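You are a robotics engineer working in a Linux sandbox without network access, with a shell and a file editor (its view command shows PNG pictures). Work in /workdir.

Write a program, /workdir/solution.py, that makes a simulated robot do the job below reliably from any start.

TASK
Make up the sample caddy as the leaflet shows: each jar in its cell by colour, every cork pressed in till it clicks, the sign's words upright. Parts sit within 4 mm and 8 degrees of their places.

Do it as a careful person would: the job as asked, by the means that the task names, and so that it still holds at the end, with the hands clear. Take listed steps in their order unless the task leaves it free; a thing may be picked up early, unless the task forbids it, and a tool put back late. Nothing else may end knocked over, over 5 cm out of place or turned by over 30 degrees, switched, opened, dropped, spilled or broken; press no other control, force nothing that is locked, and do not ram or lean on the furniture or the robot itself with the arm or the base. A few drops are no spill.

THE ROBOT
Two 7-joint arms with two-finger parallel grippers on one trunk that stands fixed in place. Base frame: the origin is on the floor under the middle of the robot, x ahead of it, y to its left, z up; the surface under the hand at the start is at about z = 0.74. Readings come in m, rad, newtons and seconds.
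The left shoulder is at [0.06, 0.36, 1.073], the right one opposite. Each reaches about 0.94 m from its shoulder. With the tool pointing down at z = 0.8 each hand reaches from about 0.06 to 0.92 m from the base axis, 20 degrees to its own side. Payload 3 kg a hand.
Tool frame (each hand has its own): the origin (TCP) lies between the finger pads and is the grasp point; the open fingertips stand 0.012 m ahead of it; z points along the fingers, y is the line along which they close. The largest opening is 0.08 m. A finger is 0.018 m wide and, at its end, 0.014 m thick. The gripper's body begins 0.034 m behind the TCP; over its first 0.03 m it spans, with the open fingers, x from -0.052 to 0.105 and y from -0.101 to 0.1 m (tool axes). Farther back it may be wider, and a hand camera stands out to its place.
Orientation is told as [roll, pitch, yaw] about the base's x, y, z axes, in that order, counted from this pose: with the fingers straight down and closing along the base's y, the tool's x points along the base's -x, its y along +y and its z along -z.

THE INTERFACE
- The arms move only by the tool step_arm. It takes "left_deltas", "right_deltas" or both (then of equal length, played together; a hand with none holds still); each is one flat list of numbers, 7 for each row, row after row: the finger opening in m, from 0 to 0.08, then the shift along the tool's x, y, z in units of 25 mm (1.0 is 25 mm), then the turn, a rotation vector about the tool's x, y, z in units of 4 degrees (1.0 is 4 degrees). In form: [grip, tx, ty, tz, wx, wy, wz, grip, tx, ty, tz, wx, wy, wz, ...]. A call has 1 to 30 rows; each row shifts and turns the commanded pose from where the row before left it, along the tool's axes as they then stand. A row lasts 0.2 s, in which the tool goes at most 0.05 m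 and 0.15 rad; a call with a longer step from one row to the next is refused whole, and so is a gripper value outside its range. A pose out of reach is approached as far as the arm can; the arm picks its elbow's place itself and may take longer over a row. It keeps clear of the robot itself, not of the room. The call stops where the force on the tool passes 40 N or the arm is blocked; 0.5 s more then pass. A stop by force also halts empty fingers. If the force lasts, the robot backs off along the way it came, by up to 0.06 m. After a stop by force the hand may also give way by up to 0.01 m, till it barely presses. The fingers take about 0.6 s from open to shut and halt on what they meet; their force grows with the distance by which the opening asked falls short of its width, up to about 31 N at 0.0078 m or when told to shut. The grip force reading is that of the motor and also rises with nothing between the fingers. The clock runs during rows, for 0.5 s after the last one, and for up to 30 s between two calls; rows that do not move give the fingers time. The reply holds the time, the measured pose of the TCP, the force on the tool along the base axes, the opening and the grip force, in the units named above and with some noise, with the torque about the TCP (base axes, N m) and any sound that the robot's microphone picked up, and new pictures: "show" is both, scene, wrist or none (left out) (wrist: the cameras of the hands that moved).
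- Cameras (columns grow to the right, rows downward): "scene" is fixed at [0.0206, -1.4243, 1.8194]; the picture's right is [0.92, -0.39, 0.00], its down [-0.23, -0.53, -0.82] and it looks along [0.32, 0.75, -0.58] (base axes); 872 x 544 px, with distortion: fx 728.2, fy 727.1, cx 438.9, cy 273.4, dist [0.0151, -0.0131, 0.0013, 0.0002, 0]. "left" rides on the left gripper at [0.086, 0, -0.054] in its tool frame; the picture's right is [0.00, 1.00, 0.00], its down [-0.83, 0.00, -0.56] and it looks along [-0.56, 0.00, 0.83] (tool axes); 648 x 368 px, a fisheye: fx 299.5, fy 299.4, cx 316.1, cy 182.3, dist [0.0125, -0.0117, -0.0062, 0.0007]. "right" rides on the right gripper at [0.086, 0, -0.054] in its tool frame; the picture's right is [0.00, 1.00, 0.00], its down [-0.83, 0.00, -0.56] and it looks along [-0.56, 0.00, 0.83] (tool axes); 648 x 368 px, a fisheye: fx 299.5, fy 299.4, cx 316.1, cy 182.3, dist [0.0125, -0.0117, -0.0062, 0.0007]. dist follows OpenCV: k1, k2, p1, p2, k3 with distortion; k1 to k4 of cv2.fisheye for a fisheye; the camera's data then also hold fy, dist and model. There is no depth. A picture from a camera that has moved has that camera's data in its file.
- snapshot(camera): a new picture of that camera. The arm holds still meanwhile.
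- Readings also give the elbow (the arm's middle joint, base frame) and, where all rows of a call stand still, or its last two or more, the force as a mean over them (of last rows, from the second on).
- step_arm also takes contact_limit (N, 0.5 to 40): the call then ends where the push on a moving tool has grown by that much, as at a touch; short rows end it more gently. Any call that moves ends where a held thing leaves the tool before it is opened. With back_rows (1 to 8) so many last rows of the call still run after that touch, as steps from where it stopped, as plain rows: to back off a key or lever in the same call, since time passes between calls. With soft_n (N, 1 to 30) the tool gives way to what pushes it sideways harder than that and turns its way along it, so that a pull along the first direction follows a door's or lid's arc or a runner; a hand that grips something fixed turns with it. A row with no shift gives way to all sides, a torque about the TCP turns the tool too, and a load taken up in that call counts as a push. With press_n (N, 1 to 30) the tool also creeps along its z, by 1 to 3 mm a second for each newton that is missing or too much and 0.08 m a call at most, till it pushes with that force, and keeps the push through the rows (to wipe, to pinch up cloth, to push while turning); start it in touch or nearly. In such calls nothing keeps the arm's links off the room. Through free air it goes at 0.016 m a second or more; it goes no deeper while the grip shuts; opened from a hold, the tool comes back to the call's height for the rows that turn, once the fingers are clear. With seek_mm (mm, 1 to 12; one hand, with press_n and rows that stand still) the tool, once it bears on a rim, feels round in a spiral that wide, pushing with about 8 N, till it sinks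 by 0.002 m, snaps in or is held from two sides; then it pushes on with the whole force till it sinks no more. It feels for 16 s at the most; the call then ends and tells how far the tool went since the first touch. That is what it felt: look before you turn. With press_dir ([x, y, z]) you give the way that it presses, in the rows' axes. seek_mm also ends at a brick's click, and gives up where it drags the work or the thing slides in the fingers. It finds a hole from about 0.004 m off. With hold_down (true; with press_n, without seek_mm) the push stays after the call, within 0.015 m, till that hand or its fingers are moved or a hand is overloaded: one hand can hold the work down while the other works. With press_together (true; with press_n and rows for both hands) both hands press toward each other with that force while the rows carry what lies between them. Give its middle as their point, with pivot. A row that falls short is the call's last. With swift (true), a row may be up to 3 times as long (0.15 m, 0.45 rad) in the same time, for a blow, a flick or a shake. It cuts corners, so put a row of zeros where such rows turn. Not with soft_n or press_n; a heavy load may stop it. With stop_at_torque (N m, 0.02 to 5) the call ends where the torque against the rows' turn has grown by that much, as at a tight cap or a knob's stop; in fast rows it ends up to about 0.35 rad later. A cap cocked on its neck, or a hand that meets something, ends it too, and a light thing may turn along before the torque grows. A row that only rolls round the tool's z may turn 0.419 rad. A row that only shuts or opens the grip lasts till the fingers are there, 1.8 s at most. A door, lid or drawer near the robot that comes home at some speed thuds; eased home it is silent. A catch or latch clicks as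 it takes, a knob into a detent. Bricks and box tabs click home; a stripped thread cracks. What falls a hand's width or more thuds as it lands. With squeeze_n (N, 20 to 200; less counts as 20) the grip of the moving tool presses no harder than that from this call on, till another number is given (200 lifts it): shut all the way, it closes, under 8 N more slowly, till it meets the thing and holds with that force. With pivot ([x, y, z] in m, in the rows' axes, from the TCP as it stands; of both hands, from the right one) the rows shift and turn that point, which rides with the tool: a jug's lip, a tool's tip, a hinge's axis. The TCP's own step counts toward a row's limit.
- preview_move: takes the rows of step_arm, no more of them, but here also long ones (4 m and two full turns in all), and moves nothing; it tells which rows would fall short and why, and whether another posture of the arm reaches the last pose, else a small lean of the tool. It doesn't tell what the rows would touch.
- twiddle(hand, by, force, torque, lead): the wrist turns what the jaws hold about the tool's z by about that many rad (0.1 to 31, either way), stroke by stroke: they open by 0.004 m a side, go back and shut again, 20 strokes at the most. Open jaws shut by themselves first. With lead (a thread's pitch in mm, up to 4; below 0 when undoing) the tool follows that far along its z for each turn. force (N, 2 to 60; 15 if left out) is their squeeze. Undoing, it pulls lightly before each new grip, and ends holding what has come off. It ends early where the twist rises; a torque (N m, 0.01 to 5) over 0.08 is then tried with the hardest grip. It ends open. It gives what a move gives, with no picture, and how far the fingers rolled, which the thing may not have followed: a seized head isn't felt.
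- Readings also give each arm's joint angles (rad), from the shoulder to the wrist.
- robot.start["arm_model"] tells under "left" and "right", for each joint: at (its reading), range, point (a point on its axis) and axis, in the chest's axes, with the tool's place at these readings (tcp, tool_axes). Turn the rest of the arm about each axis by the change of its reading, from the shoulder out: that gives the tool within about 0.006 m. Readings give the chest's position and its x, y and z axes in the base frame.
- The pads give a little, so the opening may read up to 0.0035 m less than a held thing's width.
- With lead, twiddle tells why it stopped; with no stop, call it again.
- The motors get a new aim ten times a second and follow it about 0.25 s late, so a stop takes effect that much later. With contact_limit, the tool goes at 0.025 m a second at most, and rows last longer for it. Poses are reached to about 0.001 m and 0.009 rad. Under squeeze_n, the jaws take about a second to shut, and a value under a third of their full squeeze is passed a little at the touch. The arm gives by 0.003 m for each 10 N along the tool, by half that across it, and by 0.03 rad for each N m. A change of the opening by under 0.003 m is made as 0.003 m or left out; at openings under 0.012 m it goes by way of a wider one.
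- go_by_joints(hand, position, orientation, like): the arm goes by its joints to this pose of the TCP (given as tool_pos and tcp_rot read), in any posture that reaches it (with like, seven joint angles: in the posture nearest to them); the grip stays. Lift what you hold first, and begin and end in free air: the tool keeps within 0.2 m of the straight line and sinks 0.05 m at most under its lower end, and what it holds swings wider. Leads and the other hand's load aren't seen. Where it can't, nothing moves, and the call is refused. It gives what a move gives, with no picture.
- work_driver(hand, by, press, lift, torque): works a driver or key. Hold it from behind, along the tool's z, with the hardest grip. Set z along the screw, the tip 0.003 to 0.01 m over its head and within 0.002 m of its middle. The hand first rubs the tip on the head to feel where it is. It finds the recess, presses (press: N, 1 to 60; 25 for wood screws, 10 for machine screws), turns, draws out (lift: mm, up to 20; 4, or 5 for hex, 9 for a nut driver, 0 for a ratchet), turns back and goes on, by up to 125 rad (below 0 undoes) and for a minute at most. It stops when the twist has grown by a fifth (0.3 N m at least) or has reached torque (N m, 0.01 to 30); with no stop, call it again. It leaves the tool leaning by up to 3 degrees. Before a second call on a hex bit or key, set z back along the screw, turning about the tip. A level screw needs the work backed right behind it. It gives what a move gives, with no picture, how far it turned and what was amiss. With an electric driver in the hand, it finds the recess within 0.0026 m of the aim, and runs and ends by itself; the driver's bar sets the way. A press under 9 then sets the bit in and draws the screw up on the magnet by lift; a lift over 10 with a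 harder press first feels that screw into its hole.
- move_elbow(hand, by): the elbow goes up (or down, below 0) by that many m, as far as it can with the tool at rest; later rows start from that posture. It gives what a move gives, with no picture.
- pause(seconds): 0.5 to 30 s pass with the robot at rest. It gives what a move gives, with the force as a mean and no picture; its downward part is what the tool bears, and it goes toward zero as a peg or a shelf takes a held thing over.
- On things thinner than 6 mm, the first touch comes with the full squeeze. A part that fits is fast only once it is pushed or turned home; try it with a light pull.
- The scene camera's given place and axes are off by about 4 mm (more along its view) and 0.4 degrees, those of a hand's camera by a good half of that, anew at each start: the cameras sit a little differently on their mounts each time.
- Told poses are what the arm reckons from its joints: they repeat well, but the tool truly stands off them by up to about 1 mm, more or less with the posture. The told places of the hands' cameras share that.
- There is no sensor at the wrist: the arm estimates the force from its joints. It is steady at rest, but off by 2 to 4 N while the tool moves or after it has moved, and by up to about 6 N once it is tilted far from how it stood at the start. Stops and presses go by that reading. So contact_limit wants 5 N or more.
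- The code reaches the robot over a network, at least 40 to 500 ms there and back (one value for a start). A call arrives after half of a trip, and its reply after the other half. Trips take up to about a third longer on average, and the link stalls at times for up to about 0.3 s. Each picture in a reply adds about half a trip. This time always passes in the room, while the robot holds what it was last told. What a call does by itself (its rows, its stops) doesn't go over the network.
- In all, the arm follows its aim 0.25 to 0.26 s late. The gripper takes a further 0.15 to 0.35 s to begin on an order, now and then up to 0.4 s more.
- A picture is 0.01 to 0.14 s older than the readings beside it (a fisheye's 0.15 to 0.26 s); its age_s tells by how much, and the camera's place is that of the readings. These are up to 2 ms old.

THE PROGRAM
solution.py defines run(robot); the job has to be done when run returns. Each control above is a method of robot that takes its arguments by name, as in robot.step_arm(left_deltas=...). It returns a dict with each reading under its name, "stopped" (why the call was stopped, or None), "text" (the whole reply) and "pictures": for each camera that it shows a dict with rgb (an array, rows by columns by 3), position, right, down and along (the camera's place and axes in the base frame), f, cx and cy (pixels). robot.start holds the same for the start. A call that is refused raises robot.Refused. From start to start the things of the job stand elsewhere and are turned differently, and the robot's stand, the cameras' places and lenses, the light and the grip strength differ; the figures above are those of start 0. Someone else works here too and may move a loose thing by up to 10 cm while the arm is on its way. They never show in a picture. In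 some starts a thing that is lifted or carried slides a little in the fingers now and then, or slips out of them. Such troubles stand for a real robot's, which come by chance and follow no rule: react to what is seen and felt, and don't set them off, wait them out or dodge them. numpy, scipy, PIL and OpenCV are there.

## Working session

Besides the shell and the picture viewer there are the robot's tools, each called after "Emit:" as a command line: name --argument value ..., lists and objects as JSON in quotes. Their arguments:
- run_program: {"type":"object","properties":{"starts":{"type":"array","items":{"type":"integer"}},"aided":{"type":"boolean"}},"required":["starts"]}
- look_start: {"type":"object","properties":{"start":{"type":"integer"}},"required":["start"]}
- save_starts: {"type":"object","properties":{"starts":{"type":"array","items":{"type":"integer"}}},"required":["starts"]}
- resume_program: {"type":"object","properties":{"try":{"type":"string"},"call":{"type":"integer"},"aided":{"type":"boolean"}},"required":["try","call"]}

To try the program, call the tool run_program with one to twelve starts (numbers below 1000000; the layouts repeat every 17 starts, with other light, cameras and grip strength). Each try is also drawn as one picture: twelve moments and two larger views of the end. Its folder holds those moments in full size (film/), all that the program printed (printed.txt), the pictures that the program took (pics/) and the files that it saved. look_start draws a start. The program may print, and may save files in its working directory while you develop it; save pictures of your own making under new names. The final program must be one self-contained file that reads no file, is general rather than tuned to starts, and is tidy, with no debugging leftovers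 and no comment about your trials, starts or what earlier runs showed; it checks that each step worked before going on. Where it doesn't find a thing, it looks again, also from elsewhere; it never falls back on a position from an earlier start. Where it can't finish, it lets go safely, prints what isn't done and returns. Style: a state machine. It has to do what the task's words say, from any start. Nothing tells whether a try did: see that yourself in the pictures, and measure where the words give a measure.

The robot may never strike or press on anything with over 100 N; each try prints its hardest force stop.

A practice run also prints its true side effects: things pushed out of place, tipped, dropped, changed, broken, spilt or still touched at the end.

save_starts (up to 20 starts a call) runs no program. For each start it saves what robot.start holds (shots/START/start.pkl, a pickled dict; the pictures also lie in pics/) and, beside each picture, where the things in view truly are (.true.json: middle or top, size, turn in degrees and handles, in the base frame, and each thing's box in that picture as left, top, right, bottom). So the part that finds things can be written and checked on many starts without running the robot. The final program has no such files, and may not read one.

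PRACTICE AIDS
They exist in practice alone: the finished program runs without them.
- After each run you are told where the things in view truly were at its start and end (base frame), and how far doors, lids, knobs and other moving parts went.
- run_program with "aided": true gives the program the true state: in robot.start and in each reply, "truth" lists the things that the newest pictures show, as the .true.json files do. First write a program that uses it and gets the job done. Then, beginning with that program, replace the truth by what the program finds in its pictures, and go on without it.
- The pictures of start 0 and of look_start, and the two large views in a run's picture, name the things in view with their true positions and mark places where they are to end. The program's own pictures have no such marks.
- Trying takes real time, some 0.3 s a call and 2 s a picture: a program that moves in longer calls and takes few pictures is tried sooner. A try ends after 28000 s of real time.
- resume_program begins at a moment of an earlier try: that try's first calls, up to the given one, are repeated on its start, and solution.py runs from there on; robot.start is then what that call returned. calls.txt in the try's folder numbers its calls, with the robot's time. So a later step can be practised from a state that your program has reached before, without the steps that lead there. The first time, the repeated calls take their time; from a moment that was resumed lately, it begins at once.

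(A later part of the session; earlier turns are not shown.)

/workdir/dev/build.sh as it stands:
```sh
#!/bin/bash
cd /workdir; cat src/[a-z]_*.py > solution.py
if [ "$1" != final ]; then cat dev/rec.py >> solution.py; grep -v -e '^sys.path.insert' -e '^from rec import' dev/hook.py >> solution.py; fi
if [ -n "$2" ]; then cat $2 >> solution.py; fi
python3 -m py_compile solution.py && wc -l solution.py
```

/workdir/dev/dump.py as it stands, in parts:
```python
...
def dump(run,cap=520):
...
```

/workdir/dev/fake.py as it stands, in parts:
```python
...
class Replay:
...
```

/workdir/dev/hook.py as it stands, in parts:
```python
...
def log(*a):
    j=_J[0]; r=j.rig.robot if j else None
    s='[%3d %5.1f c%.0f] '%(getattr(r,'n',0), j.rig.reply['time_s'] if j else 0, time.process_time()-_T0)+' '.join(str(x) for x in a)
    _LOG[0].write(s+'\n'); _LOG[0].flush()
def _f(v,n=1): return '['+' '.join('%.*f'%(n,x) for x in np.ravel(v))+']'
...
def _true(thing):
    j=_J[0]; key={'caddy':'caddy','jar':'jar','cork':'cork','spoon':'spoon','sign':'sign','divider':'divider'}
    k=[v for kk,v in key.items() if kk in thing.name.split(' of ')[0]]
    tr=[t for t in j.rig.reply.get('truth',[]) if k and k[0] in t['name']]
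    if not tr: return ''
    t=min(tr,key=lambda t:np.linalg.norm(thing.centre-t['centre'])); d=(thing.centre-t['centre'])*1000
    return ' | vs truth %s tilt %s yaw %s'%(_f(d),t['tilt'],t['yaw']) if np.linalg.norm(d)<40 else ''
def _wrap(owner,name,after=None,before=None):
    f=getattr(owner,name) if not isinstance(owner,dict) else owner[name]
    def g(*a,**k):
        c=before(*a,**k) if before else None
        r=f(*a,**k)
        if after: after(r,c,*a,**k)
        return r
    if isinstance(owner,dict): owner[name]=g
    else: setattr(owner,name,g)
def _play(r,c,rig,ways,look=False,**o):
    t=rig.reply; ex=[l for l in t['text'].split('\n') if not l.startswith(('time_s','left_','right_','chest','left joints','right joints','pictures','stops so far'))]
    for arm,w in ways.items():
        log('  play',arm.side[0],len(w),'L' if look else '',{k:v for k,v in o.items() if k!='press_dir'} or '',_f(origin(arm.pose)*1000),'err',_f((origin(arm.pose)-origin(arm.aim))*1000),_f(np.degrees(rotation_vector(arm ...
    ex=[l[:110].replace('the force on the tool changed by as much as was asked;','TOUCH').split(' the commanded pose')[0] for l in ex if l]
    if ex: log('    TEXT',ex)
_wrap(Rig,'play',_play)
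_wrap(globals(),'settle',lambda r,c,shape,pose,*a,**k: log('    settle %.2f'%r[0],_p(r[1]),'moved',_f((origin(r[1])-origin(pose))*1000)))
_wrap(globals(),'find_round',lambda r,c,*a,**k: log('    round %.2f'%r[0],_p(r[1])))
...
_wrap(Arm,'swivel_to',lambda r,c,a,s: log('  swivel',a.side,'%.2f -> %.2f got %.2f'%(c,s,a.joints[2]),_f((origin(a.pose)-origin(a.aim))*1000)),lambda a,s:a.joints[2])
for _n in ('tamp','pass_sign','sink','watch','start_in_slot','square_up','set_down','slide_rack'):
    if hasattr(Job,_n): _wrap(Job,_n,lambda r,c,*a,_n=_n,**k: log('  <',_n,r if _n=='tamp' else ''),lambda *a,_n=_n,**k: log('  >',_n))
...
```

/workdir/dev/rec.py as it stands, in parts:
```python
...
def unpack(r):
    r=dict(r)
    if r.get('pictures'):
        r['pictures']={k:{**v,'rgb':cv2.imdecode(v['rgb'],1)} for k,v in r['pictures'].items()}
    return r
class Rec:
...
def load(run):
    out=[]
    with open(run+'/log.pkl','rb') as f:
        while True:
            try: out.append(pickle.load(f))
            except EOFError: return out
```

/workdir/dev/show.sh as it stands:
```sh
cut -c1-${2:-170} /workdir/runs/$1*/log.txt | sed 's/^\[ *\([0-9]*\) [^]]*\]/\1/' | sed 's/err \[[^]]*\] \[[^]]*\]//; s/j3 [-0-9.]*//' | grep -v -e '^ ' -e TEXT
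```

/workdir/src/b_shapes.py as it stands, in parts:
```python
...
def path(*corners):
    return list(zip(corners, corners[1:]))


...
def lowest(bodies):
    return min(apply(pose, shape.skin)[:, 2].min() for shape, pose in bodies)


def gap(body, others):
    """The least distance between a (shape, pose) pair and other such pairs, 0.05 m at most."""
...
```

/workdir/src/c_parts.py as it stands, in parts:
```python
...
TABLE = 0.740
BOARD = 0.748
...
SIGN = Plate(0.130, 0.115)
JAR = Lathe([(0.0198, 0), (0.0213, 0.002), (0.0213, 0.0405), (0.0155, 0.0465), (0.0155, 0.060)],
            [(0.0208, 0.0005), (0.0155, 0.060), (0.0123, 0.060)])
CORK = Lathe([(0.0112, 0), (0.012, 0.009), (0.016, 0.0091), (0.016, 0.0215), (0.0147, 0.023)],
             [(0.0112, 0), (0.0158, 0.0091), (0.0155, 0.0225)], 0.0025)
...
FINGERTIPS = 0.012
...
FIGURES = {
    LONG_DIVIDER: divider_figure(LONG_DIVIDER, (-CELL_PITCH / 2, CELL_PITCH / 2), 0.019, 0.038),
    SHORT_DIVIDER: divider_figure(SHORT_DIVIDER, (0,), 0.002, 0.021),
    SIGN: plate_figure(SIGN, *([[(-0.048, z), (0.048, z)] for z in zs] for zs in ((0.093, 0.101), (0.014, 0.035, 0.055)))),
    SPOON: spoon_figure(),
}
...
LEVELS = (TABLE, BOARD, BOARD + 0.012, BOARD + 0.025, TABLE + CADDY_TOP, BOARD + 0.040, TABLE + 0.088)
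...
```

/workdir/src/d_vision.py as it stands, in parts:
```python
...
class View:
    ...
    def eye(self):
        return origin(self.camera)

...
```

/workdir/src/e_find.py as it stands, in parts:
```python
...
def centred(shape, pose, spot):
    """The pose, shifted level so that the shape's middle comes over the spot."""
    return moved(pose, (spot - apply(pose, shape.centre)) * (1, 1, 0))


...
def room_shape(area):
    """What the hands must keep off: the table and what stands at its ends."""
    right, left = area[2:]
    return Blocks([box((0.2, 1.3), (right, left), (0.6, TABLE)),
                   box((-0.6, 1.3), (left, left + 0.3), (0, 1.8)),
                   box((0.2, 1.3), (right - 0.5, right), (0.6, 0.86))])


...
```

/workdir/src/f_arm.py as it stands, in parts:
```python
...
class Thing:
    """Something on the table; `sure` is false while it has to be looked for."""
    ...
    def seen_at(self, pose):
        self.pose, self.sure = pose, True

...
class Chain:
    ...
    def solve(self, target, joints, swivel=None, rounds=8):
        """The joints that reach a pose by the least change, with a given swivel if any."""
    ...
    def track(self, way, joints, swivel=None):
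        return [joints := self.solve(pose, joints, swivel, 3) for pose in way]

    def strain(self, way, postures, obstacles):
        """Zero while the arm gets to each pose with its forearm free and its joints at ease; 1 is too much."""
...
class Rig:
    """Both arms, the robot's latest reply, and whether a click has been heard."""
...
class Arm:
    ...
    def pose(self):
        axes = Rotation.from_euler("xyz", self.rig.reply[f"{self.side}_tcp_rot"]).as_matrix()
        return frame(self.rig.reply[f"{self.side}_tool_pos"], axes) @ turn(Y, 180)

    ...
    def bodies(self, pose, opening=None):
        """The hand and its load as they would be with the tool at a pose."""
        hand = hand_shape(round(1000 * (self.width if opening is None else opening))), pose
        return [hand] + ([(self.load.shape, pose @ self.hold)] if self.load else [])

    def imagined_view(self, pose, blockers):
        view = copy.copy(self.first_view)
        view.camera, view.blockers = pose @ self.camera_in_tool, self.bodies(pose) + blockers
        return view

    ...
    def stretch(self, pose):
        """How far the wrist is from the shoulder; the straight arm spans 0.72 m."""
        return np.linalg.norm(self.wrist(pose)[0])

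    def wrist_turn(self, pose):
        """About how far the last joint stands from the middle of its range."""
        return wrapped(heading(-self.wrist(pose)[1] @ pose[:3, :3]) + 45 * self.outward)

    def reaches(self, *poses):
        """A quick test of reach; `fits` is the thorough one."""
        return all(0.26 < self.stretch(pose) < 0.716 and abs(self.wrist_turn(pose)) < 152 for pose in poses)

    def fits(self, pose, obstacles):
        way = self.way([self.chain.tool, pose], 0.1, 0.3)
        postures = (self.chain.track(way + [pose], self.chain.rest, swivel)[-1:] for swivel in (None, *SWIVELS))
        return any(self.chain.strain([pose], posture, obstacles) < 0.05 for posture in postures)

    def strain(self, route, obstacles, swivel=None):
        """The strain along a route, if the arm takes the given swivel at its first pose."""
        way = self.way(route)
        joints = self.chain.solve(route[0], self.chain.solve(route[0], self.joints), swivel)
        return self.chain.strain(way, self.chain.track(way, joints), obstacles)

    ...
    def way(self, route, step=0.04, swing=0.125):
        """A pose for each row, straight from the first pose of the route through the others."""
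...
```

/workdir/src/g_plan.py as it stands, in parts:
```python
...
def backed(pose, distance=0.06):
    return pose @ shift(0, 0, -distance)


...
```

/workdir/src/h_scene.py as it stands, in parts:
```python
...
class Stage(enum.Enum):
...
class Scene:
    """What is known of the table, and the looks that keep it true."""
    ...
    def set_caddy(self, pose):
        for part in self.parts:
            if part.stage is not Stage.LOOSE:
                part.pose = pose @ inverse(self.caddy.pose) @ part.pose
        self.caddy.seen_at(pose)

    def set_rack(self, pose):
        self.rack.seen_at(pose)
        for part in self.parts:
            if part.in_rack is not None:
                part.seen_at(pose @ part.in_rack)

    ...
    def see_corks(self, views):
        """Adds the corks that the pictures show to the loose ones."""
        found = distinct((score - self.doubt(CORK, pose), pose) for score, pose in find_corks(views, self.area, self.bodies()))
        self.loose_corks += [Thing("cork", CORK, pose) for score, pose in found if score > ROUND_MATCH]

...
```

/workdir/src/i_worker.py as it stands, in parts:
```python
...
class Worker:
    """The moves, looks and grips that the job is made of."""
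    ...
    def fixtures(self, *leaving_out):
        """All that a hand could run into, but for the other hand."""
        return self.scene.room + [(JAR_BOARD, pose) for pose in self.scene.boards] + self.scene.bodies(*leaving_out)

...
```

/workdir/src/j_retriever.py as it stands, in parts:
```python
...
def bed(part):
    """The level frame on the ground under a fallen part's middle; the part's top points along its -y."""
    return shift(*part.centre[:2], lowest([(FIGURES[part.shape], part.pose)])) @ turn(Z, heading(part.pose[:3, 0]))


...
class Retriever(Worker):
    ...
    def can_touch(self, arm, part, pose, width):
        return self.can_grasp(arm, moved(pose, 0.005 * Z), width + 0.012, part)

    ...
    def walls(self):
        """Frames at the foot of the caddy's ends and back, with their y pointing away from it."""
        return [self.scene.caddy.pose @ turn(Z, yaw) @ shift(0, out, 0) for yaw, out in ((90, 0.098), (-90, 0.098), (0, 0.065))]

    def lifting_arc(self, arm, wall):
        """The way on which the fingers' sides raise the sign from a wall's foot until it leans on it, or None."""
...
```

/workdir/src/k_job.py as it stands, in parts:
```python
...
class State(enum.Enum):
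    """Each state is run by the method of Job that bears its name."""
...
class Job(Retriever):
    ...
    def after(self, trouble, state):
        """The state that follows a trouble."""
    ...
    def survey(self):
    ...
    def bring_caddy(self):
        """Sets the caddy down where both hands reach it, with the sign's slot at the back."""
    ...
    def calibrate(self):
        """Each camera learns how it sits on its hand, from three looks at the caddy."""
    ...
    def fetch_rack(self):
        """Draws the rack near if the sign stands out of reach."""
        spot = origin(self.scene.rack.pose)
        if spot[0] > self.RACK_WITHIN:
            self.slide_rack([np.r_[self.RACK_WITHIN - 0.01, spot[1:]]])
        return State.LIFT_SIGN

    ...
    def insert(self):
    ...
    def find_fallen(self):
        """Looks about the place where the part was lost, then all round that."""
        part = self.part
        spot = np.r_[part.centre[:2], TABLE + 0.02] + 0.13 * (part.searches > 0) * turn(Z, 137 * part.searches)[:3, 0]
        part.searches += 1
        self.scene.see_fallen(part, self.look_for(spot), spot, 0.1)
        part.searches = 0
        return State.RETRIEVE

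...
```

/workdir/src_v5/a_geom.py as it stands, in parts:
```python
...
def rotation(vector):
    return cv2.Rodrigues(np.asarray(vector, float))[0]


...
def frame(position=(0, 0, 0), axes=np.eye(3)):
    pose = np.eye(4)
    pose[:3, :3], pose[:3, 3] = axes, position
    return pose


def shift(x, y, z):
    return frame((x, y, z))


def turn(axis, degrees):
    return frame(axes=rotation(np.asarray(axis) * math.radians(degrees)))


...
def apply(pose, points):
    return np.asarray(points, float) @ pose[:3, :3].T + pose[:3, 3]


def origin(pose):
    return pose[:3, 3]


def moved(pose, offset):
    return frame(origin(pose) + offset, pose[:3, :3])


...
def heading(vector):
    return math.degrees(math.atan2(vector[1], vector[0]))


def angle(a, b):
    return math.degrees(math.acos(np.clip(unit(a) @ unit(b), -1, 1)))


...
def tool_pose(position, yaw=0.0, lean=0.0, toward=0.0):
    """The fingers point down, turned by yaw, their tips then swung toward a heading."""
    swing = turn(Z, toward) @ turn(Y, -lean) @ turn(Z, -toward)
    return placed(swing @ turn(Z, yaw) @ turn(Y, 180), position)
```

```bash
cd /workdir; python3 - <<'EOF'
s=open('dev/hook.py').read()
if 'see_fallen' not in s:
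    s=s.replace("for _n in ('tamp',", """_wrap(Scene,'see_fallen',lambda r,c,j,t,*a,**k: log('  see_fallen',t.name,'centre',_f(t.centre*1000),'lean %.0f x-heading %.0f top-heading %.0f'%(angle(t.pose[:3,2],Z),heading(t.pose[:3,0]),heading(t.pose[:3,2])),_true(t)))
_wrap(globals(),'find_fallen',lambda r,c,shape,*a,**k: [log('    fallen %.2f'%s,_f(apply(P,shape.centre)*1000),'lean %.0f x %.0f'%(angle(P[:3,2],Z),heading(P[:3,0]))) for s,P in sorted(r,key=lambda e:-e[0])[:3]])
for _n in ('scoop','carry','slide','take_standing','pinch','take_fallen'):
    _wrap(Job,_n,lambda r,c,*a,_n=_n,**k: log('  <',_n,r))
for _n in ('tamp',""")
    s=s.replace("log('    settle %.2f'%r[0],","None if isinstance(shape,Figure) else log('    settle %.2f'%r[0],")
    s=s.replace("_true(arm.load) if arm.load else '')","_true(arm.load) if arm.load else _now())")
    s=s.replace("def _wrap(owner","""def _now():
    j=_J[0]; p=j.part
    if p is None or p.shape in (JAR,CORK) or p.in_rack is not None or p.stage is not Stage.LOOSE: return ''
    tr=[t for t in j.rig.reply.get('truth',[]) if p.name.split()[-1] in t['name']]
    if not tr: return ''
    t=min(tr,key=lambda t:np.linalg.norm(p.centre-t['centre'])); return ' | true %s tilt %s yaw %s'%(_f(np.array(t['centre'])*1000,0),t['tilt'],t['yaw'])
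def _wrap(owner""")
    open('dev/hook.py','w').write(s)
EOF
cat > dev/x5.py <<'EOF'
# ---- dev: the real state machine from a moment at which things have fallen
def _from(robot,run,call,lost,skip_round=True):
    _LOG[0]=open('log.txt','w'); now=robot.start
    rec=Rec(robot,('/workdir/runs/'+run,call)); j=Job(rec); _J[0]=j; s=j.scene
    j.survey(); j.bring_caddy(); j.calibrate(); j.fetch_rack()
    rec._old=[]; rec.n=call; j.rig.reply=now; log('---- resumed',rec.diverged)
    for arm in j.rig.arms: arm.aim=arm.pose
    for part,spot in lost(s):
        part.in_rack=None; part.pose=centred(part.shape,part.pose,np.r_[spot,0]); part.sure=False
    if skip_round: j.given_up|=set(s.corks)|set(s.jars.values())
    return j
def _go(j,state=None):
    state=state or State.CHOOSE
    try:
        while state is not State.END:
            try: state=getattr(j,state.name.lower())()
            except Trouble as t: state=j.after(t,state)
            if j.rig.reply['time_s']>_UNTIL: break
    except Exception: log(traceback.format_exc()); print('EXC',traceback.format_exc().splitlines()[-1][:200])
    log('END')
EOF
cat > /tmp/e1.py <<'EOF'
_UNTIL=262+520
def run(robot):
    j=_from(robot,'019_start120',83,lambda s:[(s.dividers[0],(.501,-.008)),(s.dividers[1],(.653,-.093)),(s.spoon,(.424,-.081)),(s.sign,(.472,.369))])
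    s=j.scene
    s.dividers[0].seen_at(shift(.489,-.019,.7415)@turn(Z,-89)@turn(X,90)@shift(0,0,-.02))
    s.dividers[1].seen_at(shift(.657,-.107,.7495)@turn(Z,-96)@turn(X,90)@shift(0,0,-.02))
    s.spoon.seen_at(shift(.398,-.128,.745)@turn(Z,-79)@turn(X,90)@shift(0,0,-.0545))
    ff=Job.choose
    def ch(j):
        r=ff(j)
        if r is State.RETRIEVE and not getattr(j.part,'_once',0): j.part._once=1; j.part.sure=False; return State.FIND_FALLEN
        if j.part: j.part._once=1
        return r
    Job.choose=ch
    _go(j)
EOF
cat dev/x5.py /tmp/e1.py > /tmp/x.py; bash dev/build.sh dev /tmp/x.py; cat dev/fake.py | head -60
```

```text
2635 solution.py
"""dev: a kinematic stand-in that replays recorded survey pictures, to catch errors before a run"""
import sys; sys.path.insert(0,'/workdir/dev')
from rec import load,unpack
class Done(BaseException): pass
class Replay:
    class Refused(Exception): pass
    def __init__(s,run,upto=None):
        s.L=load(run); s.start=unpack(s.L[0][2]); s.n=0; s.upto=upto or len(s.L)-1
    def __getattr__(s,name):
        def call(**kw):
            if s.n>=s.upto: raise Done()
            s.n+=1; n,k,r,t=s.L[s.n]
            if n!=name: print('replay diverged at',s.n,n,name); raise Done()
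            if 'refused' in r: raise s.Refused(r['refused'])
            return unpack(r)
        return call
def replay(run,upto=None,src=None,extra=None,logfile='/tmp/replay.txt'):
    g={'__name__':'sol'}; src=src or '/workdir/solution.py'
    exec(compile(open(src).read(),src,'exec'),g)
    if extra: extra(g)
    try: g['run'](Replay(run,upto),logfile)
    except Done: pass
    return g
```

Emit:
resume_program --try "019_start120" --call 83 --aided true

```text
start 120: the program ran to its end; ended at 806 s after 61 calls; force stops 0; side effects: none; picture: runs/025_start120/film.png
truly, at the start (base frame, m): sample caddy middle [0.742, 0.167, 0.762], turned -177.0 degrees; long divider middle [0.791, -0.122, 0.768], turned -90.0 degrees; short divider middle [0.746, -0.122, 0.768], turned -90.0 degrees; short divider middle [0.701, -0.122, 0.768], turned -90.0 degrees; sample jar middle [0.642, 0.433, 0.778], turned -96.0 degrees; sample jar middle [0.762, 0.548, 0.778], turned 139.0 degrees; sample jar middle [0.563, 0.452, 0.778], turned 89.0 degrees; sample jar middle [0.787, 0.329, 0.778], turned -117.0 degrees; sample jar middle [0.696, 0.297, 0.778], turned 158.0 degrees; sample jar middle [0.808, 0.435, 0.778], turned -173.0 degrees; sample spoon middle [0.786, -0.272, 0.802], turned -90.0 degrees; header sign middle [0.836, -0.122, 0.805], turned -90.0 degrees; cork stopper middle [0.525, 0.185, 0.751], turned 129.0 degrees; cork stopper middle [0.795, 0.056, 0.751], turned 59.0 degrees; cork stopper middle [0.656, -0.35, 0.756], turned 171.0 degrees; cork stopper middle [0.654, 0.041, 0.751], turned 127.0 degrees
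truly, at the end (base frame, m): sample caddy middle [0.401, 0.017, 0.762], turned -90.0 degrees; long divider middle [0.489, -0.019, 0.741], turned -89.0 degrees; short divider middle [0.745, -0.122, 0.768], turned -90.0 degrees; short divider middle [0.657, -0.107, 0.749], turned -96.0 degrees; sample jar middle [0.642, 0.433, 0.778], turned -96.0 degrees; sample jar middle [0.762, 0.548, 0.778], turned 139.0 degrees; sample jar middle [0.563, 0.452, 0.778], turned 89.0 degrees; sample jar middle [0.787, 0.329, 0.778], turned -117.0 degrees; sample jar middle [0.696, 0.297, 0.778], turned 158.0 degrees; sample jar middle [0.808, 0.435, 0.778], turned -173.0 degrees; sample spoon middle [0.398, -0.128, 0.745], turned -79.0 degrees; header sign middle [0.39, 0.388, 0.741], turned -60.0 degrees; cork stopper middle [0.525, 0.185, 0.751], turned 129.0 degrees; cork stopper middle [0.795, 0.056, 0.751], turned 59.0 degrees; cork stopper middle [0.656, -0.35, 0.756], turned 171.0 degrees; cork stopper middle [0.654, 0.041, 0.751], turned 127.0 degrees
Giving up: the sign offers no grip.
```

```bash
cd /workdir; bash dev/show.sh 025 200 | sed -n '/resumed/,$p' | head -70
```

```text
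83 ---- resumed []
83 == find_fallen sign
84   play l 11 L  [443.8 392.2 946.6]  w 79.8 F [0.4, -0.9, -0.8]   | true [390 388 741] tilt 90 yaw -60.0
85   play l 14 L  [444.5 344.9 946.7]  w 79.8 F [1.5, 2.4, -0.2]   | true [390 388 741] tilt 90 yaw -60.0
85     fallen 0.90 [390.6 386.6 741.5] lean 90 x -62
85     fallen 0.87 [391.0 386.8 742.0] lean 90 x -62
85     fallen 0.76 [389.4 382.9 749.5] lean 90 x -59
85   see_fallen sign centre [390.6 386.6 741.5] lean 90 x-heading -62 top-heading -152  | vs truth [0.6 -1.4 0.5] tilt 90 yaw -60.0
85 == retrieve sign
86   play l 14 L  [417.6 414.1 866.6]  w 79.8 F [1.4, -1.9, 1.6]   | true [390 388 741] tilt 90 yaw -60.0
87   play l 15 L  [422.3 365.4 865.9]  w 79.8 F [1.7, 1.8, -1.6]   | true [390 388 741] tilt 90 yaw -60.0
87     fallen 1.14 [390.1 386.1 741.5] lean 90 x -60
87     fallen 0.91 [392.4 387.6 741.8] lean 90 x -60
87     fallen 0.77 [386.9 385.2 748.4] lean 90 x -60
87   see_fallen sign centre [390.1 386.1 741.5] lean 90 x-heading -60 top-heading -150  | vs truth [0.1 -1.9 0.5] tilt 90 yaw -60.0
87   < scoop False
87   < scoop False
87   < scoop False
87   < scoop False
87   < scoop False
87   < scoop False
87   < take_fallen False
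87 == tip_up sign
87 == drag sign
87   < slide False
87 TROUBLE the sign cannot be moved
87 == recover sign
88   play l 6  {'contact_limit': 25} [421.9 365.0 916.1]  w 79.8 F [-1.4, -0.3, -3.0]   | true [390 388 741] tilt 90 yaw -60.0
88 == find_fallen sign
89   play l 15 L  [404.3 442.2 947.0]  w 79.8 F [-0.2, -1.4, 0.5]   | true [390 388 741] tilt 90 yaw -60.0
90   play l 15 L  [412.9 334.4 947.3]  w 79.8 F [1.7, 1.2, 0.6]   | true [390 388 741] tilt 90 yaw -60.0
90     fallen 0.69 [386.3 385.4 749.1] lean 91 x -60
90     fallen 0.69 [386.2 385.4 749.2] lean 91 x -60
90     fallen 0.69 [386.2 385.4 749.2] lean 91 x -60
90   see_fallen sign centre [386.3 385.4 749.1] lean 91 x-heading -60 top-heading -150  | vs truth [-3.7 -2.6 8.1] tilt 90 yaw -60.0
90 == retrieve sign
91   play l 15 L  [413.4 412.5 874.7]  w 79.8 F [0.8, 0.1, 1.0]   | true [390 388 741] tilt 90 yaw -60.0
92   play l 15 L  [417.5 363.8 874.5]  w 79.8 F [0.4, 1.5, -0.1]   | true [390 388 741] tilt 90 yaw -60.0
92     fallen 1.03 [390.6 386.3 741.5] lean 90 x -60
92     fallen 0.95 [386.9 384.9 748.3] lean 91 x -60
92     fallen 0.88 [386.8 385.2 749.1] lean 91 x -60
92   see_fallen sign centre [390.6 386.3 741.5] lean 90 x-heading -60 top-heading -150  | vs truth [0.6 -1.7 0.5] tilt 90 yaw -60.0
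92   < scoop False
92   < scoop False
92   < scoop False
92   < scoop False
92   < scoop False
92   < scoop False
92   < take_fallen False
92 == tip_up sign
92 == drag sign
92   < slide False
92 TROUBLE the sign cannot be moved
92 == recover sign
93   play l 6  {'contact_limit': 25} [417.6 363.9 923.9]  w 79.8 F [1.5, 0.5, -1.4]   | true [390 388 741] tilt 90 yaw -60.0
93 == find_fallen sign
94   play l 15 L  [403.8 442.4 947.2]  w 79.8 F [2.1, -1.7, -2.2]   | true [390 388 741] tilt 90 yaw -60.0
95   play l 15 L  [412.7 334.5 947.4]  w 79.8 F [2.4, 0.1, 1.8]   | true [390 388 741] tilt 90 yaw -60.0
95     fallen 0.74 [388.2 387.0 749.0] lean 88 x -64
95     fallen 0.71 [397.3 390.5 741.5] lean 90 x -56
95     fallen 0.71 [386.5 385.1 749.3] lean 91 x -60
95   see_fallen sign centre [388.2 387.0 749.0] lean 88 x-heading -64 top-heading -154  | vs truth [-1.8 -1.0 8.0] tilt 90 yaw -60.0
95 == retrieve sign
96   play l 15 L  [415.2 414.2 874.5]  w 79.8 F [-0.5, -2.3, -0.8]   | true [390 388 741] tilt 90 yaw -60.0
97   play l 15 L  [419.2 365.4 874.5]  w 79.8 F [0.5, 0.0, -0.1]   | true [390 388 741] tilt 90 yaw -60.0
97     fallen 1.03 [390.2 386.1 741.5] lean 90 x -60
97     fallen 0.98 [387.6 385.7 749.0] lean 88 x -60
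97     fallen 0.96 [387.1 385.1 748.4] lean 90 x -60
97   see_fallen sign centre [390.2 386.1 741.5] lean 90 x-heading -60 top-heading -150  | vs truth [0.2 -1.9 0.5] tilt 90 yaw -60.0
97   < scoop False
```

```bash
cd /workdir; cat > dev/toy.py <<'EOF'
"""dev: the planning alone, on a kinematic robot whose world does what the program expects"""
import sys, pickle, time, os; sys.path.insert(0,'/workdir/dev')
from fake import Replay
from rec import unpack
import glob
exec(compile(''.join(open(f).read() for f in sorted(glob.glob('/workdir/src/[a-z]_*.py'))),'src','exec'),globals())
class Toy:
    class Refused(Exception): pass
    def __init__(s,j):
        s.j=j; s.r=dict(j.rig.reply); s.r['pictures']=j.rig.robot.start['pictures']; s.pose={a.side:a.aim for a in j.rig.arms}; s.shut={'left':0,'right':0}; s.n=0; s.low=[]
    def out(s,**k):
        s.n+=1; s.r=dict(s.r,text='',stopped=None)
        for a in s.j.rig.arms:
            P=s.pose[a.side]; s.r[a.side+'_tool_pos']=origin(P).tolist(); s.r[a.side+'_tcp_rot']=Rotation.from_matrix((P@turn(Y,180))[:3,:3]).as_euler('xyz').tolist(); s.r[a.side+'_ft_force']=[0,0,0]
        return s.r
    def step_arm(s,**k):
        s.r=dict(s.r)
        for a in s.j.rig.arms:
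            if (rows:=k.get(a.side+'_deltas')):
                q=np.array(s.r[a.side+'_joint angles'])
                for g,*v in np.reshape(rows,(-1,7)):
                    s.pose[a.side]=s.pose[a.side]@frame(np.array(v[:3])*.025,rotation(np.radians(np.array(v[3:])*4))); q=a.chain.solve(s.pose[a.side],q,None,3)
                s.r[a.side+'_joint angles']=q.tolist(); s.r[a.side+'_gripper_width']=g if g>0 else s.shut[a.side]; s.r['time_s']+=len(rows)/7*.2+1
        return s.out()
    def go_by_joints(s,hand,like,**k): s.r=dict(s.r); s.r[hand+'_joint angles']=like; return s.out()
def scene_of(run):
    f='/workdir/data/toy_%s.pkl'%run
    if not os.path.exists(f):
        j=Job(Replay('/workdir/runs/'+run)); j.survey(); j.bring_caddy(); j.calibrate(); j.fetch_rack(); s=j.scene
        s.see_corks(s.overview)
        pickle.dump(dict(reply={**j.rig.reply,'pictures':None},start=j.rig.robot.L[0][2],aims=[a.aim for a in j.rig.arms],area=s.area,caddy=s.caddy.pose,rack=s.rack.pose,leaflet=s.leaflet.pose,boards=s.boards,jars={c:t.pose for c,t in s.jars.items()},corks=[c.pose for c in s.loose_corks],
            spots=colour_map(s.overview,'table',TABLE+.008,(0.32,0.66,-0.55,0.55))),open(f,'wb'))
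    return pickle.load(open(f,'rb'))
LOG=[]
def wrap(owner,name,f):
    g=getattr(owner,name); setattr(owner,name,lambda *a,**k: f(g,*a,**k))
def job_of(run):
    d=scene_of(run)
    class R: start=unpack(d['start'])
    j=Job(R); s=j.scene; j.rig.reply=d['reply']
    for a,p in zip(j.rig.arms,d['aims']): a.aim=p
    s.area=d['area']; s.room=[(room_shape(s.area),np.eye(4))]; s.set_caddy(d['caddy']); s.set_rack(d['rack']); s.boards=d['boards']; j.rack_trail=[origin(d['rack'])]
    if d['leaflet'] is not None: s.leaflet.seen_at(d['leaflet'])
    for c,p in d['jars'].items():
        if p is not None: s.jars[c].seen_at(p)
    s.overview=d['spots']; j.unseen=[Thing('cork',CORK,p) for p in d['corks']]
    j.rig.robot=Toy(j); return j
colour_map=lambda views,*a: views
Rig.view=lambda rig,arm: arm.imagined_view(arm.pose,[])
for n in ('see_caddy','see_rack','see_leaflet'): setattr(Scene,n,lambda *a: None)
Scene.see_load=lambda s,arm,v: arm.load.pose
Worker.watch=lambda *a: []
settle=lambda shape,pose,*a,**k:(1,pose)
search=lambda shape,poses,*a,**k:(1,poses[len(poses)//2])
fit=lambda shape,pose,*a,**k:pose
match=lambda *a,**k:[1]
def see_fallen(s,part,*a):
    P=part.pose
    if angle(P[:3,2],Z)>80:
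        foot=lowest([(FIGURES[part.shape],P)]); P=moved(P,Z*(min(LEVELS,key=lambda l:abs(l-foot))-foot))
    part.seen_at(P@turn(Z,180*(P[2,1]<0)))
Scene.see_fallen=see_fallen
def _w(g,j,arm,thing,x,widths): j.rig.robot.shut[arm.side]=np.mean(widths); return g(j,arm,thing,x,widths)
wrap(Job,'close_on',_w); wrap(Job,'grip_fallen',_w)
def lying(shape,x,y,yaw,level,flip=0):
    P=turn(Z,yaw)@turn(X,90); F=FIGURES[shape]
    return centred(F,moved(P,Z*(level-lowest([(F,P)]))),np.array([x,y,0]))
def go(j,verbose=False,until=None):
    state=State.CHOOSE; trace=[]
    while state is not State.END and state is not State.RETURN_RACK and len(trace)<200:
        if state is not State.CHOOSE: trace.append(state.name.lower())
        if verbose: print(state.name,j.part and j.part.name,j.part and np.round(j.part.centre,3),j.part and round(heading(j.part.pose[:3,0])))
        try: state=getattr(j,state.name.lower())()
        except Trouble as t:
            trace.append('!'+str(t)); 
            if verbose: print('TROUBLE',t)
            if sum(x[0]=='!' for x in trace)>2: break
            state=j.after(t,state)
    return trace
EOF
cat > dev/t70.py <<'EOF'
from toy import *
j=job_of('019_start120'); s=j.scene
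for p,a in ((s.dividers[0],(.489,-.019,-89,TABLE)),(s.dividers[1],(.657,-.107,-96,BOARD)),(s.spoon,(.398,-.128,-79,TABLE)),(s.sign,(.39,.388,-60,TABLE))):
    p.in_rack=None; p.seen_at(lying(p.shape,*a))
j.given_up|=set(s.corks)|set(s.jars.values())
print(go(j,True))
EOF
cd dev; time python3 t70.py
```

```text
Traceback (most recent call last):
  File "/workdir/dev/t70.py", line 2, in <module>
    j=job_of('019_start120'); s=j.scene
  File "/workdir/dev/toy.py", line 38, in job_of
    d=scene_of(run)
  File "/workdir/dev/toy.py", line 29, in scene_of
    j=Job(Replay('/workdir/runs/'+run)); j.survey(); j.bring_caddy(); j.calibrate(); j.fetch_rack(); s=j.scene
                                         ~~~~~~~~^^
  File "src", line 2111, in survey
  File "src", line 721, in find_table
ValueError: too many values to unpack (expected 2)

real	0m1.230s
user	0m1.040s
sys	0m0.182s
```

```bash
cd /workdir/dev; python3 - <<'EOF'
s=open('toy.py').read()
a=s.index("def scene_of"); b=s.index("LOG=[]")
body=s[a:b]
s=s[:a]+"def scene_of(run): return pickle.load(open('/workdir/data/toy_%s.pkl'%run,'rb'))\n"+s[b:]
open('toy.py','w').write(s)
head=s[:s.index("class Toy")]
open('toy_make.py','w').write(head+body+"for r in sys.argv[1:]: scene_of(r); print(r,flush=True)\n")
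EOF
time python3 toy_make.py 019_start120; (python3 toy_make.py $(cd ../runs; ls -d 019_*) > /tmp/mk.txt 2>&1 &) ; time python3 t70.py
```

```text
019_start120
CHOOSE None None None
RETRIEVE sign [0.39  0.388 0.741] -60
TIP_UP sign [0.39  0.388 0.741] -60
DRAG sign [0.39  0.388 0.741] -60
TROUBLE the sign cannot be moved
RECOVER sign [0.39  0.388 0.741] -60
CHOOSE sign [0.39  0.388 0.741] -60
FIND_FALLEN sign [0.39  0.388 0.741] -60
RETRIEVE sign [0.39  0.388 0.741] -60
TIP_UP sign [0.39  0.388 0.741] -60
DRAG sign [0.39  0.388 0.741] -60
TROUBLE the sign cannot be moved
RECOVER sign [0.39  0.388 0.741] -60
CHOOSE sign [0.39  0.388 0.741] -60
FIND_FALLEN sign [0.39  0.388 0.741] -60
RETRIEVE sign [0.39  0.388 0.741] -60
TIP_UP sign [0.39  0.388 0.741] -60
DRAG sign [0.39  0.388 0.741] -60
TROUBLE the sign cannot be moved
['retrieve', 'tip_up', 'drag', '!the sign cannot be moved', 'recover', 'find_fallen', 'retrieve', 'tip_up', 'drag', '!the sign cannot be moved', 'recover', 'find_fallen', 'retrieve', 'tip_up', 'drag', '!the sign cannot be moved']
real	0m42.845s
user	0m45.382s
sys	0m0.410s

real	0m4.961s
user	0m4.248s
sys	0m0.048s
```

```bash
cd /workdir/dev; cat > t71.py <<'EOF'
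from toy import *
j=job_of('019_start120'); s=j.scene
for p,a in ((s.dividers[0],(.489,-.019,-89,TABLE)),(s.dividers[1],(.657,-.107,-96,BOARD)),(s.spoon,(.398,-.128,-79,TABLE)),(s.sign,(.39,.388,-60,TABLE))):
    p.in_rack=None; p.seen_at(lying(p.shape,*a))
arm=j.left; part=s.sign
print([origin(b).round(3) for b in s.boards],[heading(b[:3,0]) for b in s.boards], s.area)
for wall in j.walls():
    print(origin(wall).round(3),heading(wall[:3,1]),j.lifting_arc(arm,wall) is not None)
here=bed(part); print(heading(here[:3,0]))
for yaw in (90,-90):
    g=here@tool_pose((0,0,.0015+FINGERTIPS),yaw); print(yaw,j.can_touch(arm,part,g,.04),arm.reaches(g),arm.stretch(g),arm.wrist_turn(g),arm.stretch(moved(g,.045*Z)),arm.stretch(backed(g)),gap(arm.bodies(moved(g,.005*Z),.052)[0],j.fixtures(part)),arm.fits(g,j.fixtures(part)))
print(gap((FIGURES[SIGN],moved(part.pose,.001*Z)),j.fixtures(part)))
EOF
python3 t71.py
```

```text
[array([0.832, 0.455, 0.748])] [-89.98385136819738] (0.24, 1.0, np.float64(-0.5049999999999998), np.float64(0.7350000000000012))
[0.401 0.116 0.74 ] 89.66078511348634 True
[ 0.399 -0.08   0.74 ] -90.33921488651366 True
[0.465 0.018 0.74 ] -0.33921488651365345 False
-59.99999999999999
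90 False True 0.26802687816435217 70.15493623732152 0.2524468407774763 0.24885017062185927 0.00649999999999995 True
-90 False True 0.26802687816435217 -109.84506376267848 0.25244684077747626 0.24885017062185927 0.00649999999999995 True
0.0010000000000000009
```

```bash
cd /workdir/dev; cat > t72.py <<'EOF'
from toy import *
j=job_of('019_start120'); s=j.scene; arm=j.left
print(arm.chain.low,arm.chain.high)
obs=s.room
for x in (.26,.30,.34,.38,.42):
  for z in (.755,.80,.86):
    g=tool_pose((x,.38,z),-60); way=arm.way([arm.chain.tool,g],.1,.3); q=arm.chain.track(way+[g],arm.chain.rest)[-1]
    print(x,z,'st %.3f'%arm.stretch(g),q.round(2),'strain %.2f'%arm.chain.strain([g],[q],obs),arm.fits(g,obs))
EOF
python3 t72.py; cat /tmp/mk.txt
```

```text
[-2.86234 -1.72788 -2.86234  0.10472 -2.86234 -0.57596 -3.64774] [2.86234 1.72788 2.86234 3.03687 2.86234 3.12414 2.07694]
0.26 0.755 st 0.158 [ 0.01  0.3  -0.14  3.2  -0.11 -0.36 -1.06] strain 0.70 False
0.26 0.8 st 0.131 [-0.22 -0.09  0.07  3.29 -0.11 -0.06 -1.08] strain 0.90 False
0.26 0.86 st 0.113 [-0.06 -0.69 -0.18  3.35 -0.24  0.49 -1.03] strain 1.00 False
0.3 0.755 st 0.189 [ 0.01  0.28 -0.14  3.11 -0.16 -0.24 -1.02] strain 0.49 False
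0.3 0.8 st 0.167 [-0.13 -0.03 -0.    3.18 -0.14 -0.   -1.04] strain 0.64 False
0.3 0.86 st 0.153 [ 0.   -0.46 -0.17  3.22 -0.2   0.39 -1.01] strain 0.74 False
0.34 0.755 st 0.222 [-0.07  0.28 -0.    3.01 -0.   -0.15 -1.12] strain 0.27 False
0.34 0.8 st 0.204 [ 0.1   0.03 -0.15  3.06  0.08  0.05 -1.17] strain 0.39 False
0.34 0.86 st 0.193 [ 0.05 -0.31 -0.17  3.1  -0.15  0.35 -1.02] strain 0.46 False
0.38 0.755 st 0.258 [-0.06  0.3   0.02  2.9   0.1  -0.06 -1.19] strain 0.02 True
0.38 0.8 st 0.242 [ 0.05  0.09 -0.09  2.95  0.08  0.1  -1.17] strain 0.14 False
0.38 0.86 st 0.233 [ 0.07 -0.19 -0.16  2.97 -0.09  0.35 -1.05] strain 0.19 False
0.42 0.755 st 0.294 [-0.03  0.34 -0.    2.78  0.08  0.02 -1.17] strain 0.00 True
0.42 0.8 st 0.280 [ 0.03  0.15 -0.07  2.83  0.07  0.16 -1.15] strain 0.00 True
0.42 0.86 st 0.273 [ 0.08 -0.08 -0.14  2.85 -0.03  0.37 -1.08] strain 0.00 True
Traceback (most recent call last):
  File "/workdir/dev/toy_make.py", line 15, in <module>
    for r in sys.argv[1:]: scene_of(r); print(r,flush=True)
                           ~~~~~~~~^^^
  File "/workdir/dev/toy_make.py", line 10, in scene_of
    j=Job(Replay('/workdir/runs/'+run)); j.survey(); j.bring_caddy(); j.calibrate(); j.fetch_rack(); s=j.scene
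                                                     ~~~~~~~~~~~~~^^
  File "src", line 2162, in bring_caddy
  File "src", line 1598, in close_on
Trouble: the caddy did not come between the fingers
```

```bash
cd /workdir; grep -n -e TROUBLE -e Trouble runs/019_start119/log.txt | head -5; sed -n 20,36p runs/019_start119/log.txt | cut -c1-220; cd dev; python3 - <<'EOF'
s=open('toy_make.py').read()
s=s.replace("for r in sys.argv[1:]: scene_of(r); print(r,flush=True)","""for r in sys.argv[1:]:
    try: scene_of(r); print(r,flush=True)
    except Trouble as t: print(r,t,flush=True)""")
open('toy_make.py','w').write(s)
EOF
(python3 toy_make.py $(cd ../runs; ls -d 019_*) > /tmp/mk.txt 2>&1 &); python3 - <<'EOF'
import pickle,numpy as np
d=pickle.load(open('/workdir/data/toy_019_start120.pkl','rb'))
for p in d['corks']: print(p[:3,3].round(3),p[2,2].round(2))
EOF
```

```text
32:[ 10  34.8 c11] TROUBLE the caddy did not come between the fingers
44:<run_path>.Trouble: the caddy did not come between the fingers
[  4  12.8 c9]     round 0.70 [538.9 90.4 758.2] tilt 89.6 yaw -125.3
[  4  12.8 c10]     round 0.77 [736.4 165.6 746.1] tilt 0.0 yaw 0.0
[  4  12.8 c10] == bring_caddy 
[  5  25.6 c10]   play r 11   [469.8 -450.9 1020.0] err [-0.2 -0.9 0.0] [0.04 -0.16 -0.13] w 80.0 F [0.0, 1.0, -0.1] j3 -0.3 
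[  6  30.3 c11]   play l 14 L  [652.3 7.3 865.3] err [-0.1 -0.1 -0.7] [0.14 -0.09 -0.16] w 49.9 F [-1.5, -0.7, -1.9] j3 0.1 
[  6  30.3 c11]     settle 0.84 [653.8 -43.1 740.0] tilt 0.0 yaw 12.0 moved [-1.7 2.5 0.0]
[  6  30.3 c11]   see_caddy  | vs truth [-1.2 -0.1 0.0] tilt 0 yaw 12.0
[  7  31.5 c11]   play l 2   [650.9 9.2 806.5] err [0.2 -0.7 0.5] [0.16 -0.20 -0.17] w 49.9 F [-0.8, -2.5, 0.4] j3 0.1 
[  8  32.9 c11]   play l 4  {'contact_limit': 9} [650.5 9.1 796.5] err [-0.2 -0.8 -0.1] [0.25 -0.06 -0.17] w 49.9 F [-1.1, -0.7, 0.2] j3 0.1 
[  8  32.9 c11]     TEXT ['stopped in row 3 (left hand): TOUCH']
[  9  33.8 c11]   play l 1   [650.6 9.1 796.6] err [-0.1 -0.8 -0.0] [0.14 -0.09 -0.17] w 49.9 F [-1.1, -0.7, 0.2] j3 0.1 
[ 10  34.8 c11]   play l 2   [650.5 9.6 856.3] err [-0.2 -0.3 -0.3] [0.16 -0.20 -0.17] w 49.9 F [-0.7, -2.2, -0.9] j3 0.1 
[ 10  34.8 c11] TROUBLE the caddy did not come between the fingers
[ 10  34.8 c11] Traceback (most recent call last):
  File "solution.py", line 2266, in run
    j.survey(); j.bring_caddy(); j.calibrate(); j.fetch_rack(); j.lift_sign()
                ~~~~~~~~~~~~~^^
[0.652 0.04  0.74 ] 1.0
[0.523 0.184 0.739] 1.0
[0.519 0.057 0.739] 1.0
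[0.792 0.055 0.739] 1.0
[ 0.654 -0.339  0.756] -0.07
```

```bash
cd /workdir; ls runs/019_start119/pics | tail -5; ls runs/019_start119/film; python3 - <<'EOF'
import sys; sys.path.insert(0,'dev')
from rec import *
L=load('runs/019_start119')
print(L[8][2]['text'][:1500])
for t in L[6][2]['truth']: print(t['name'],t['centre'],t['tilt'],t['yaw'])
r=unpack(L[6][2]); im=r['pictures']['left']['rgb']; cv2.imwrite('v/a.png',cv2.resize(im[...,::-1],None,fx=1.6,fy=1.6))
EOF
```

```text
005_left.png
005_right.json
005_right.png
009_left.json
009_left.png
00_0s.png
01_0s.png
02_6s.png
03_6s.png
04_13s.png
05_13s.png
06_26s.png
07_26s.png
08_32s.png
09_32s.png
10_35s.png
11_35s.png
time_s: 32.9
left_tool_pos: [0.6505, 0.0091, 0.7965]
left_tcp_rot: [0.004, -0.002, 0.207]
left_ft_force: [-1.1, -0.7, 0.2]
left_moment: [-0.05, 0.03, 0.02]
left_gripper_width: 0.0499
left_grip_force: 0.0
left_joint angles: [0.438, 0.796, 0.113, 1.623, -0.127, 0.731, 0.82]
left_elbow: [0.3129, 0.2322, 1.235]
right_tool_pos: [0.4697, -0.4504, 1.0199]
right_tcp_rot: [-0.002, 0.0, 1.045]
right_ft_force: [0.3, 0.4, -0.7]
right_moment: [-0.02, 0.24, -0.13]
right_gripper_width: 0.08
right_grip_force: 0.0
right_joint angles: [0.117, -0.34, -0.33, 2.557, -0.138, 0.911, -1.154]
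right_elbow: [0.0311, -0.3899, 1.397]
left joints allow a turn about the tool's z of: [4.887, -1.745]
chest position: [0.0001, -0.0001, 1.0732]
chest axes: [[1.0, 0.0, 0.0], [0.0, 1.0, 0.0], [0.0, 0.0, 1.0]]
stopped in row 3 (left hand): the force on the tool changed by as much as was asked; the commanded pose now lies on the row's line, as far along as the tool got
sample caddy [0.655, -0.043, 0.762] 0 12.0
long divider [0.791, -0.272, 0.768] 0 -90.0
short divider [0.746, -0.272, 0.768] 0 -90.0
short divider [0.701, -0.272, 0.768] 0 -90.0
sample jar [0.624, 0.237, 0.778] 0 -80.0
sample jar [0.709, 0.365, 0.778] 0 70.0
sample jar [0.61, 0.387, 0.778] 0 -141.0
sample jar [0.736, 0.165, 0.778] 0 -15.0
sample jar [0.535, 0.061, 0.761] 90 175.0
sample jar [0.751, 0.258, 0.778] 0 -90.0
sample spoon [0.786, -0.422, 0.802] 0 -90.0
header sign [0.836, -0.272, 0.805] 0 -90.0
cork stopper [0.411, -0.384, 0.751] 0 25.0
cork stopper [0.894, -0.285, 0.756] 94 64.0
cork stopper [0.458, -0.023, 0.751] 0 -99.0
cork stopper [0.819, -0.081, 0.751] 0 173.0
```

View /workdir/v/a.png

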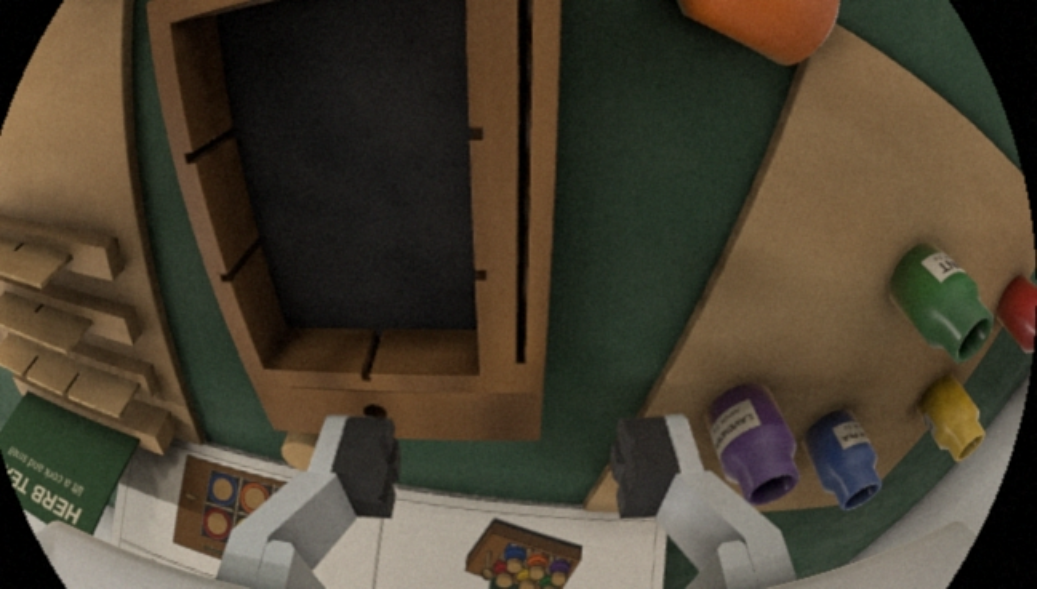

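```bash
cd /workdir; python3 - <<'EOF'
import cv2
im=cv2.imread('runs/019_start119/film/08_32s.png'); print(im.shape)
cv2.imwrite('v/a.png',cv2.resize(im,None,fx=1.3,fy=1.3))
EOF
cat runs/019_start119/printed.txt | tail -5; grep -h -B3 -A1 'did not come between' runs/01[458]*/log.txt | cut -c1-200 | head -40
```

```text
(400, 640, 3)
EXC <run_path>.Trouble: the caddy did not come between the fingers
[1671 3752.4 c343]     TEXT ['stopped in row 3 (right hand): TOUCH']
[1672 3753.3 c343]   play r 1   [435.2 -248.6 762.7] err [0.0 0.3 0.2] [0.14 0.07 0.04] w 48.0 F [-0.8, -1.6, 0.3] j3 0.4 
[1673 3754.4 c343]   play r 2   [428.6 -204.7 802.3] err [-0.3 0.2 -0.5] [0.13 0.18 0.09] w 48.0 F [0.1, -3.1, 0.0] j3 0.5 
[1673 3754.4 c343] TROUBLE the cork of the purple jar did not come between the fingers
[1673 3754.4 c343] == recover cork of the purple jar
--
[1687 3829.2 c369]     TEXT ['stopped in row 3 (right hand): TOUCH']
[1688 3830.1 c369]   play r 1   [435.7 -249.8 762.6] err [0.9 0.1 0.4] [0.08 -0.09 0.15] w 48.0 F [0.7, -1.2, 0.7] j3 -0.3 
[1689 3831.2 c369]   play r 2   [429.0 -206.9 803.7] err [0.4 -0.5 0.6] [0.08 -0.05 0.11] w 48.0 F [1.4, -3.1, -0.9] j3 -0.3 
[1689 3831.2 c369] TROUBLE the cork of the purple jar did not come between the fingers
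[1689 3831.2 c369] == recover cork of the purple jar
--
[1703 3890.3 c384]     TEXT ['stopped in row 3 (right hand): TOUCH']
[1704 3891.2 c384]   play r 1   [435.4 -247.6 762.5] err [0.3 0.7 -0.6] [0.07 -0.06 0.07] w 48.0 F [0.7, -2.2, 1.0] j3 0.4 
[1705 3892.3 c384]   play r 2   [427.7 -203.3 802.0] err [-0.7 0.5 -0.8] [0.06 0.01 0.10] w 48.0 F [0.8, -1.9, -0.4] j3 0.5 
[1705 3892.3 c384] TROUBLE the cork of the purple jar did not come between the fingers
[1705 3892.3 c384] == recover cork of the purple jar
--
[1714 3944.2 c398]     TEXT ['stopped in row 3 (right hand): TOUCH']
[1715 3945.2 c398]   play r 1   [435.9 -249.8 762.5] err [0.4 -0.0 0.4] [0.27 -0.05 0.16] w 48.1 F [0.7, -1.7, 1.0] j3 -0.4 
[1716 3946.3 c398]   play r 2   [428.8 -206.2 802.3] err [-0.4 -0.6 0.1] [0.31 0.07 0.15] w 48.0 F [0.9, -2.3, -0.1] j3 -0.4 
[1716 3946.3 c398] TROUBLE the cork of the purple jar did not come between the fingers
[1716 3946.3 c398] == recover cork of the purple jar
--
[481 1222.9 c44]     TEXT ['stopped in row 4 (right hand): TOUCH']
[482 1223.9 c44]   play r 1   [695.0 -222.9 772.4] err [0.2 0.4 0.0] [0.34 -0.23 0.10] w 32.2 F [-1.1, 1.5, 0.7] j3 0.1 
[483 1225.8 c44]   play r 2   [695.4 -222.4 831.5] err [0.6 0.9 -0.9] [0.17 0.11 0.22] w 32.2 F [-1.5, -1.2, -0.7] j3 0.1 
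[483 1225.8 c44] TROUBLE the rack did not come between the fingers
[483 1225.8 c44] == recover 
--
[490 1249.8 c46]     TEXT ['stopped in row 4 (right hand): TOUCH']
[491 1250.7 c46]   play r 1   [695.1 -222.8 772.5] err [0.3 0.6 0.5] [0.00 0.00 0.00] w 32.5 F [-0.1, 2.6, -0.7] j3 0.1 
[492 1252.0 c46]   play r 2   [694.4 -222.8 831.5] err [-0.6 0.9 -0.5] [-0.11 -0.00 -0.06] w 32.2 F [-2.2, 0.9, -2.7] j3 0.1 
[492 1252.0 c46] TROUBLE the rack did not come between the fingers
[492 1252.0 c46] == recover 
--
[499 1275.3 c48]     TEXT ['stopped in row 4 (right hand): TOUCH']
[500 1276.2 c48]   play r 1   [697.5 -223.5 771.3] err [1.1 -0.5 0.4] [0.11 0.11 0.05] w 32.5 F [-0.3, 1.6, 0.1] j3 0.2 
[501 1277.3 c48]   play r 2   [696.3 -223.2 829.7] err [-0.1 -0.2 -1.2] [0.11 -0.00 -0.07] w 32.2 F [0.7, 1.0, -2.0] j3 0.2 
[501 1277.3 c48] TROUBLE the rack did not come between the fingers
```

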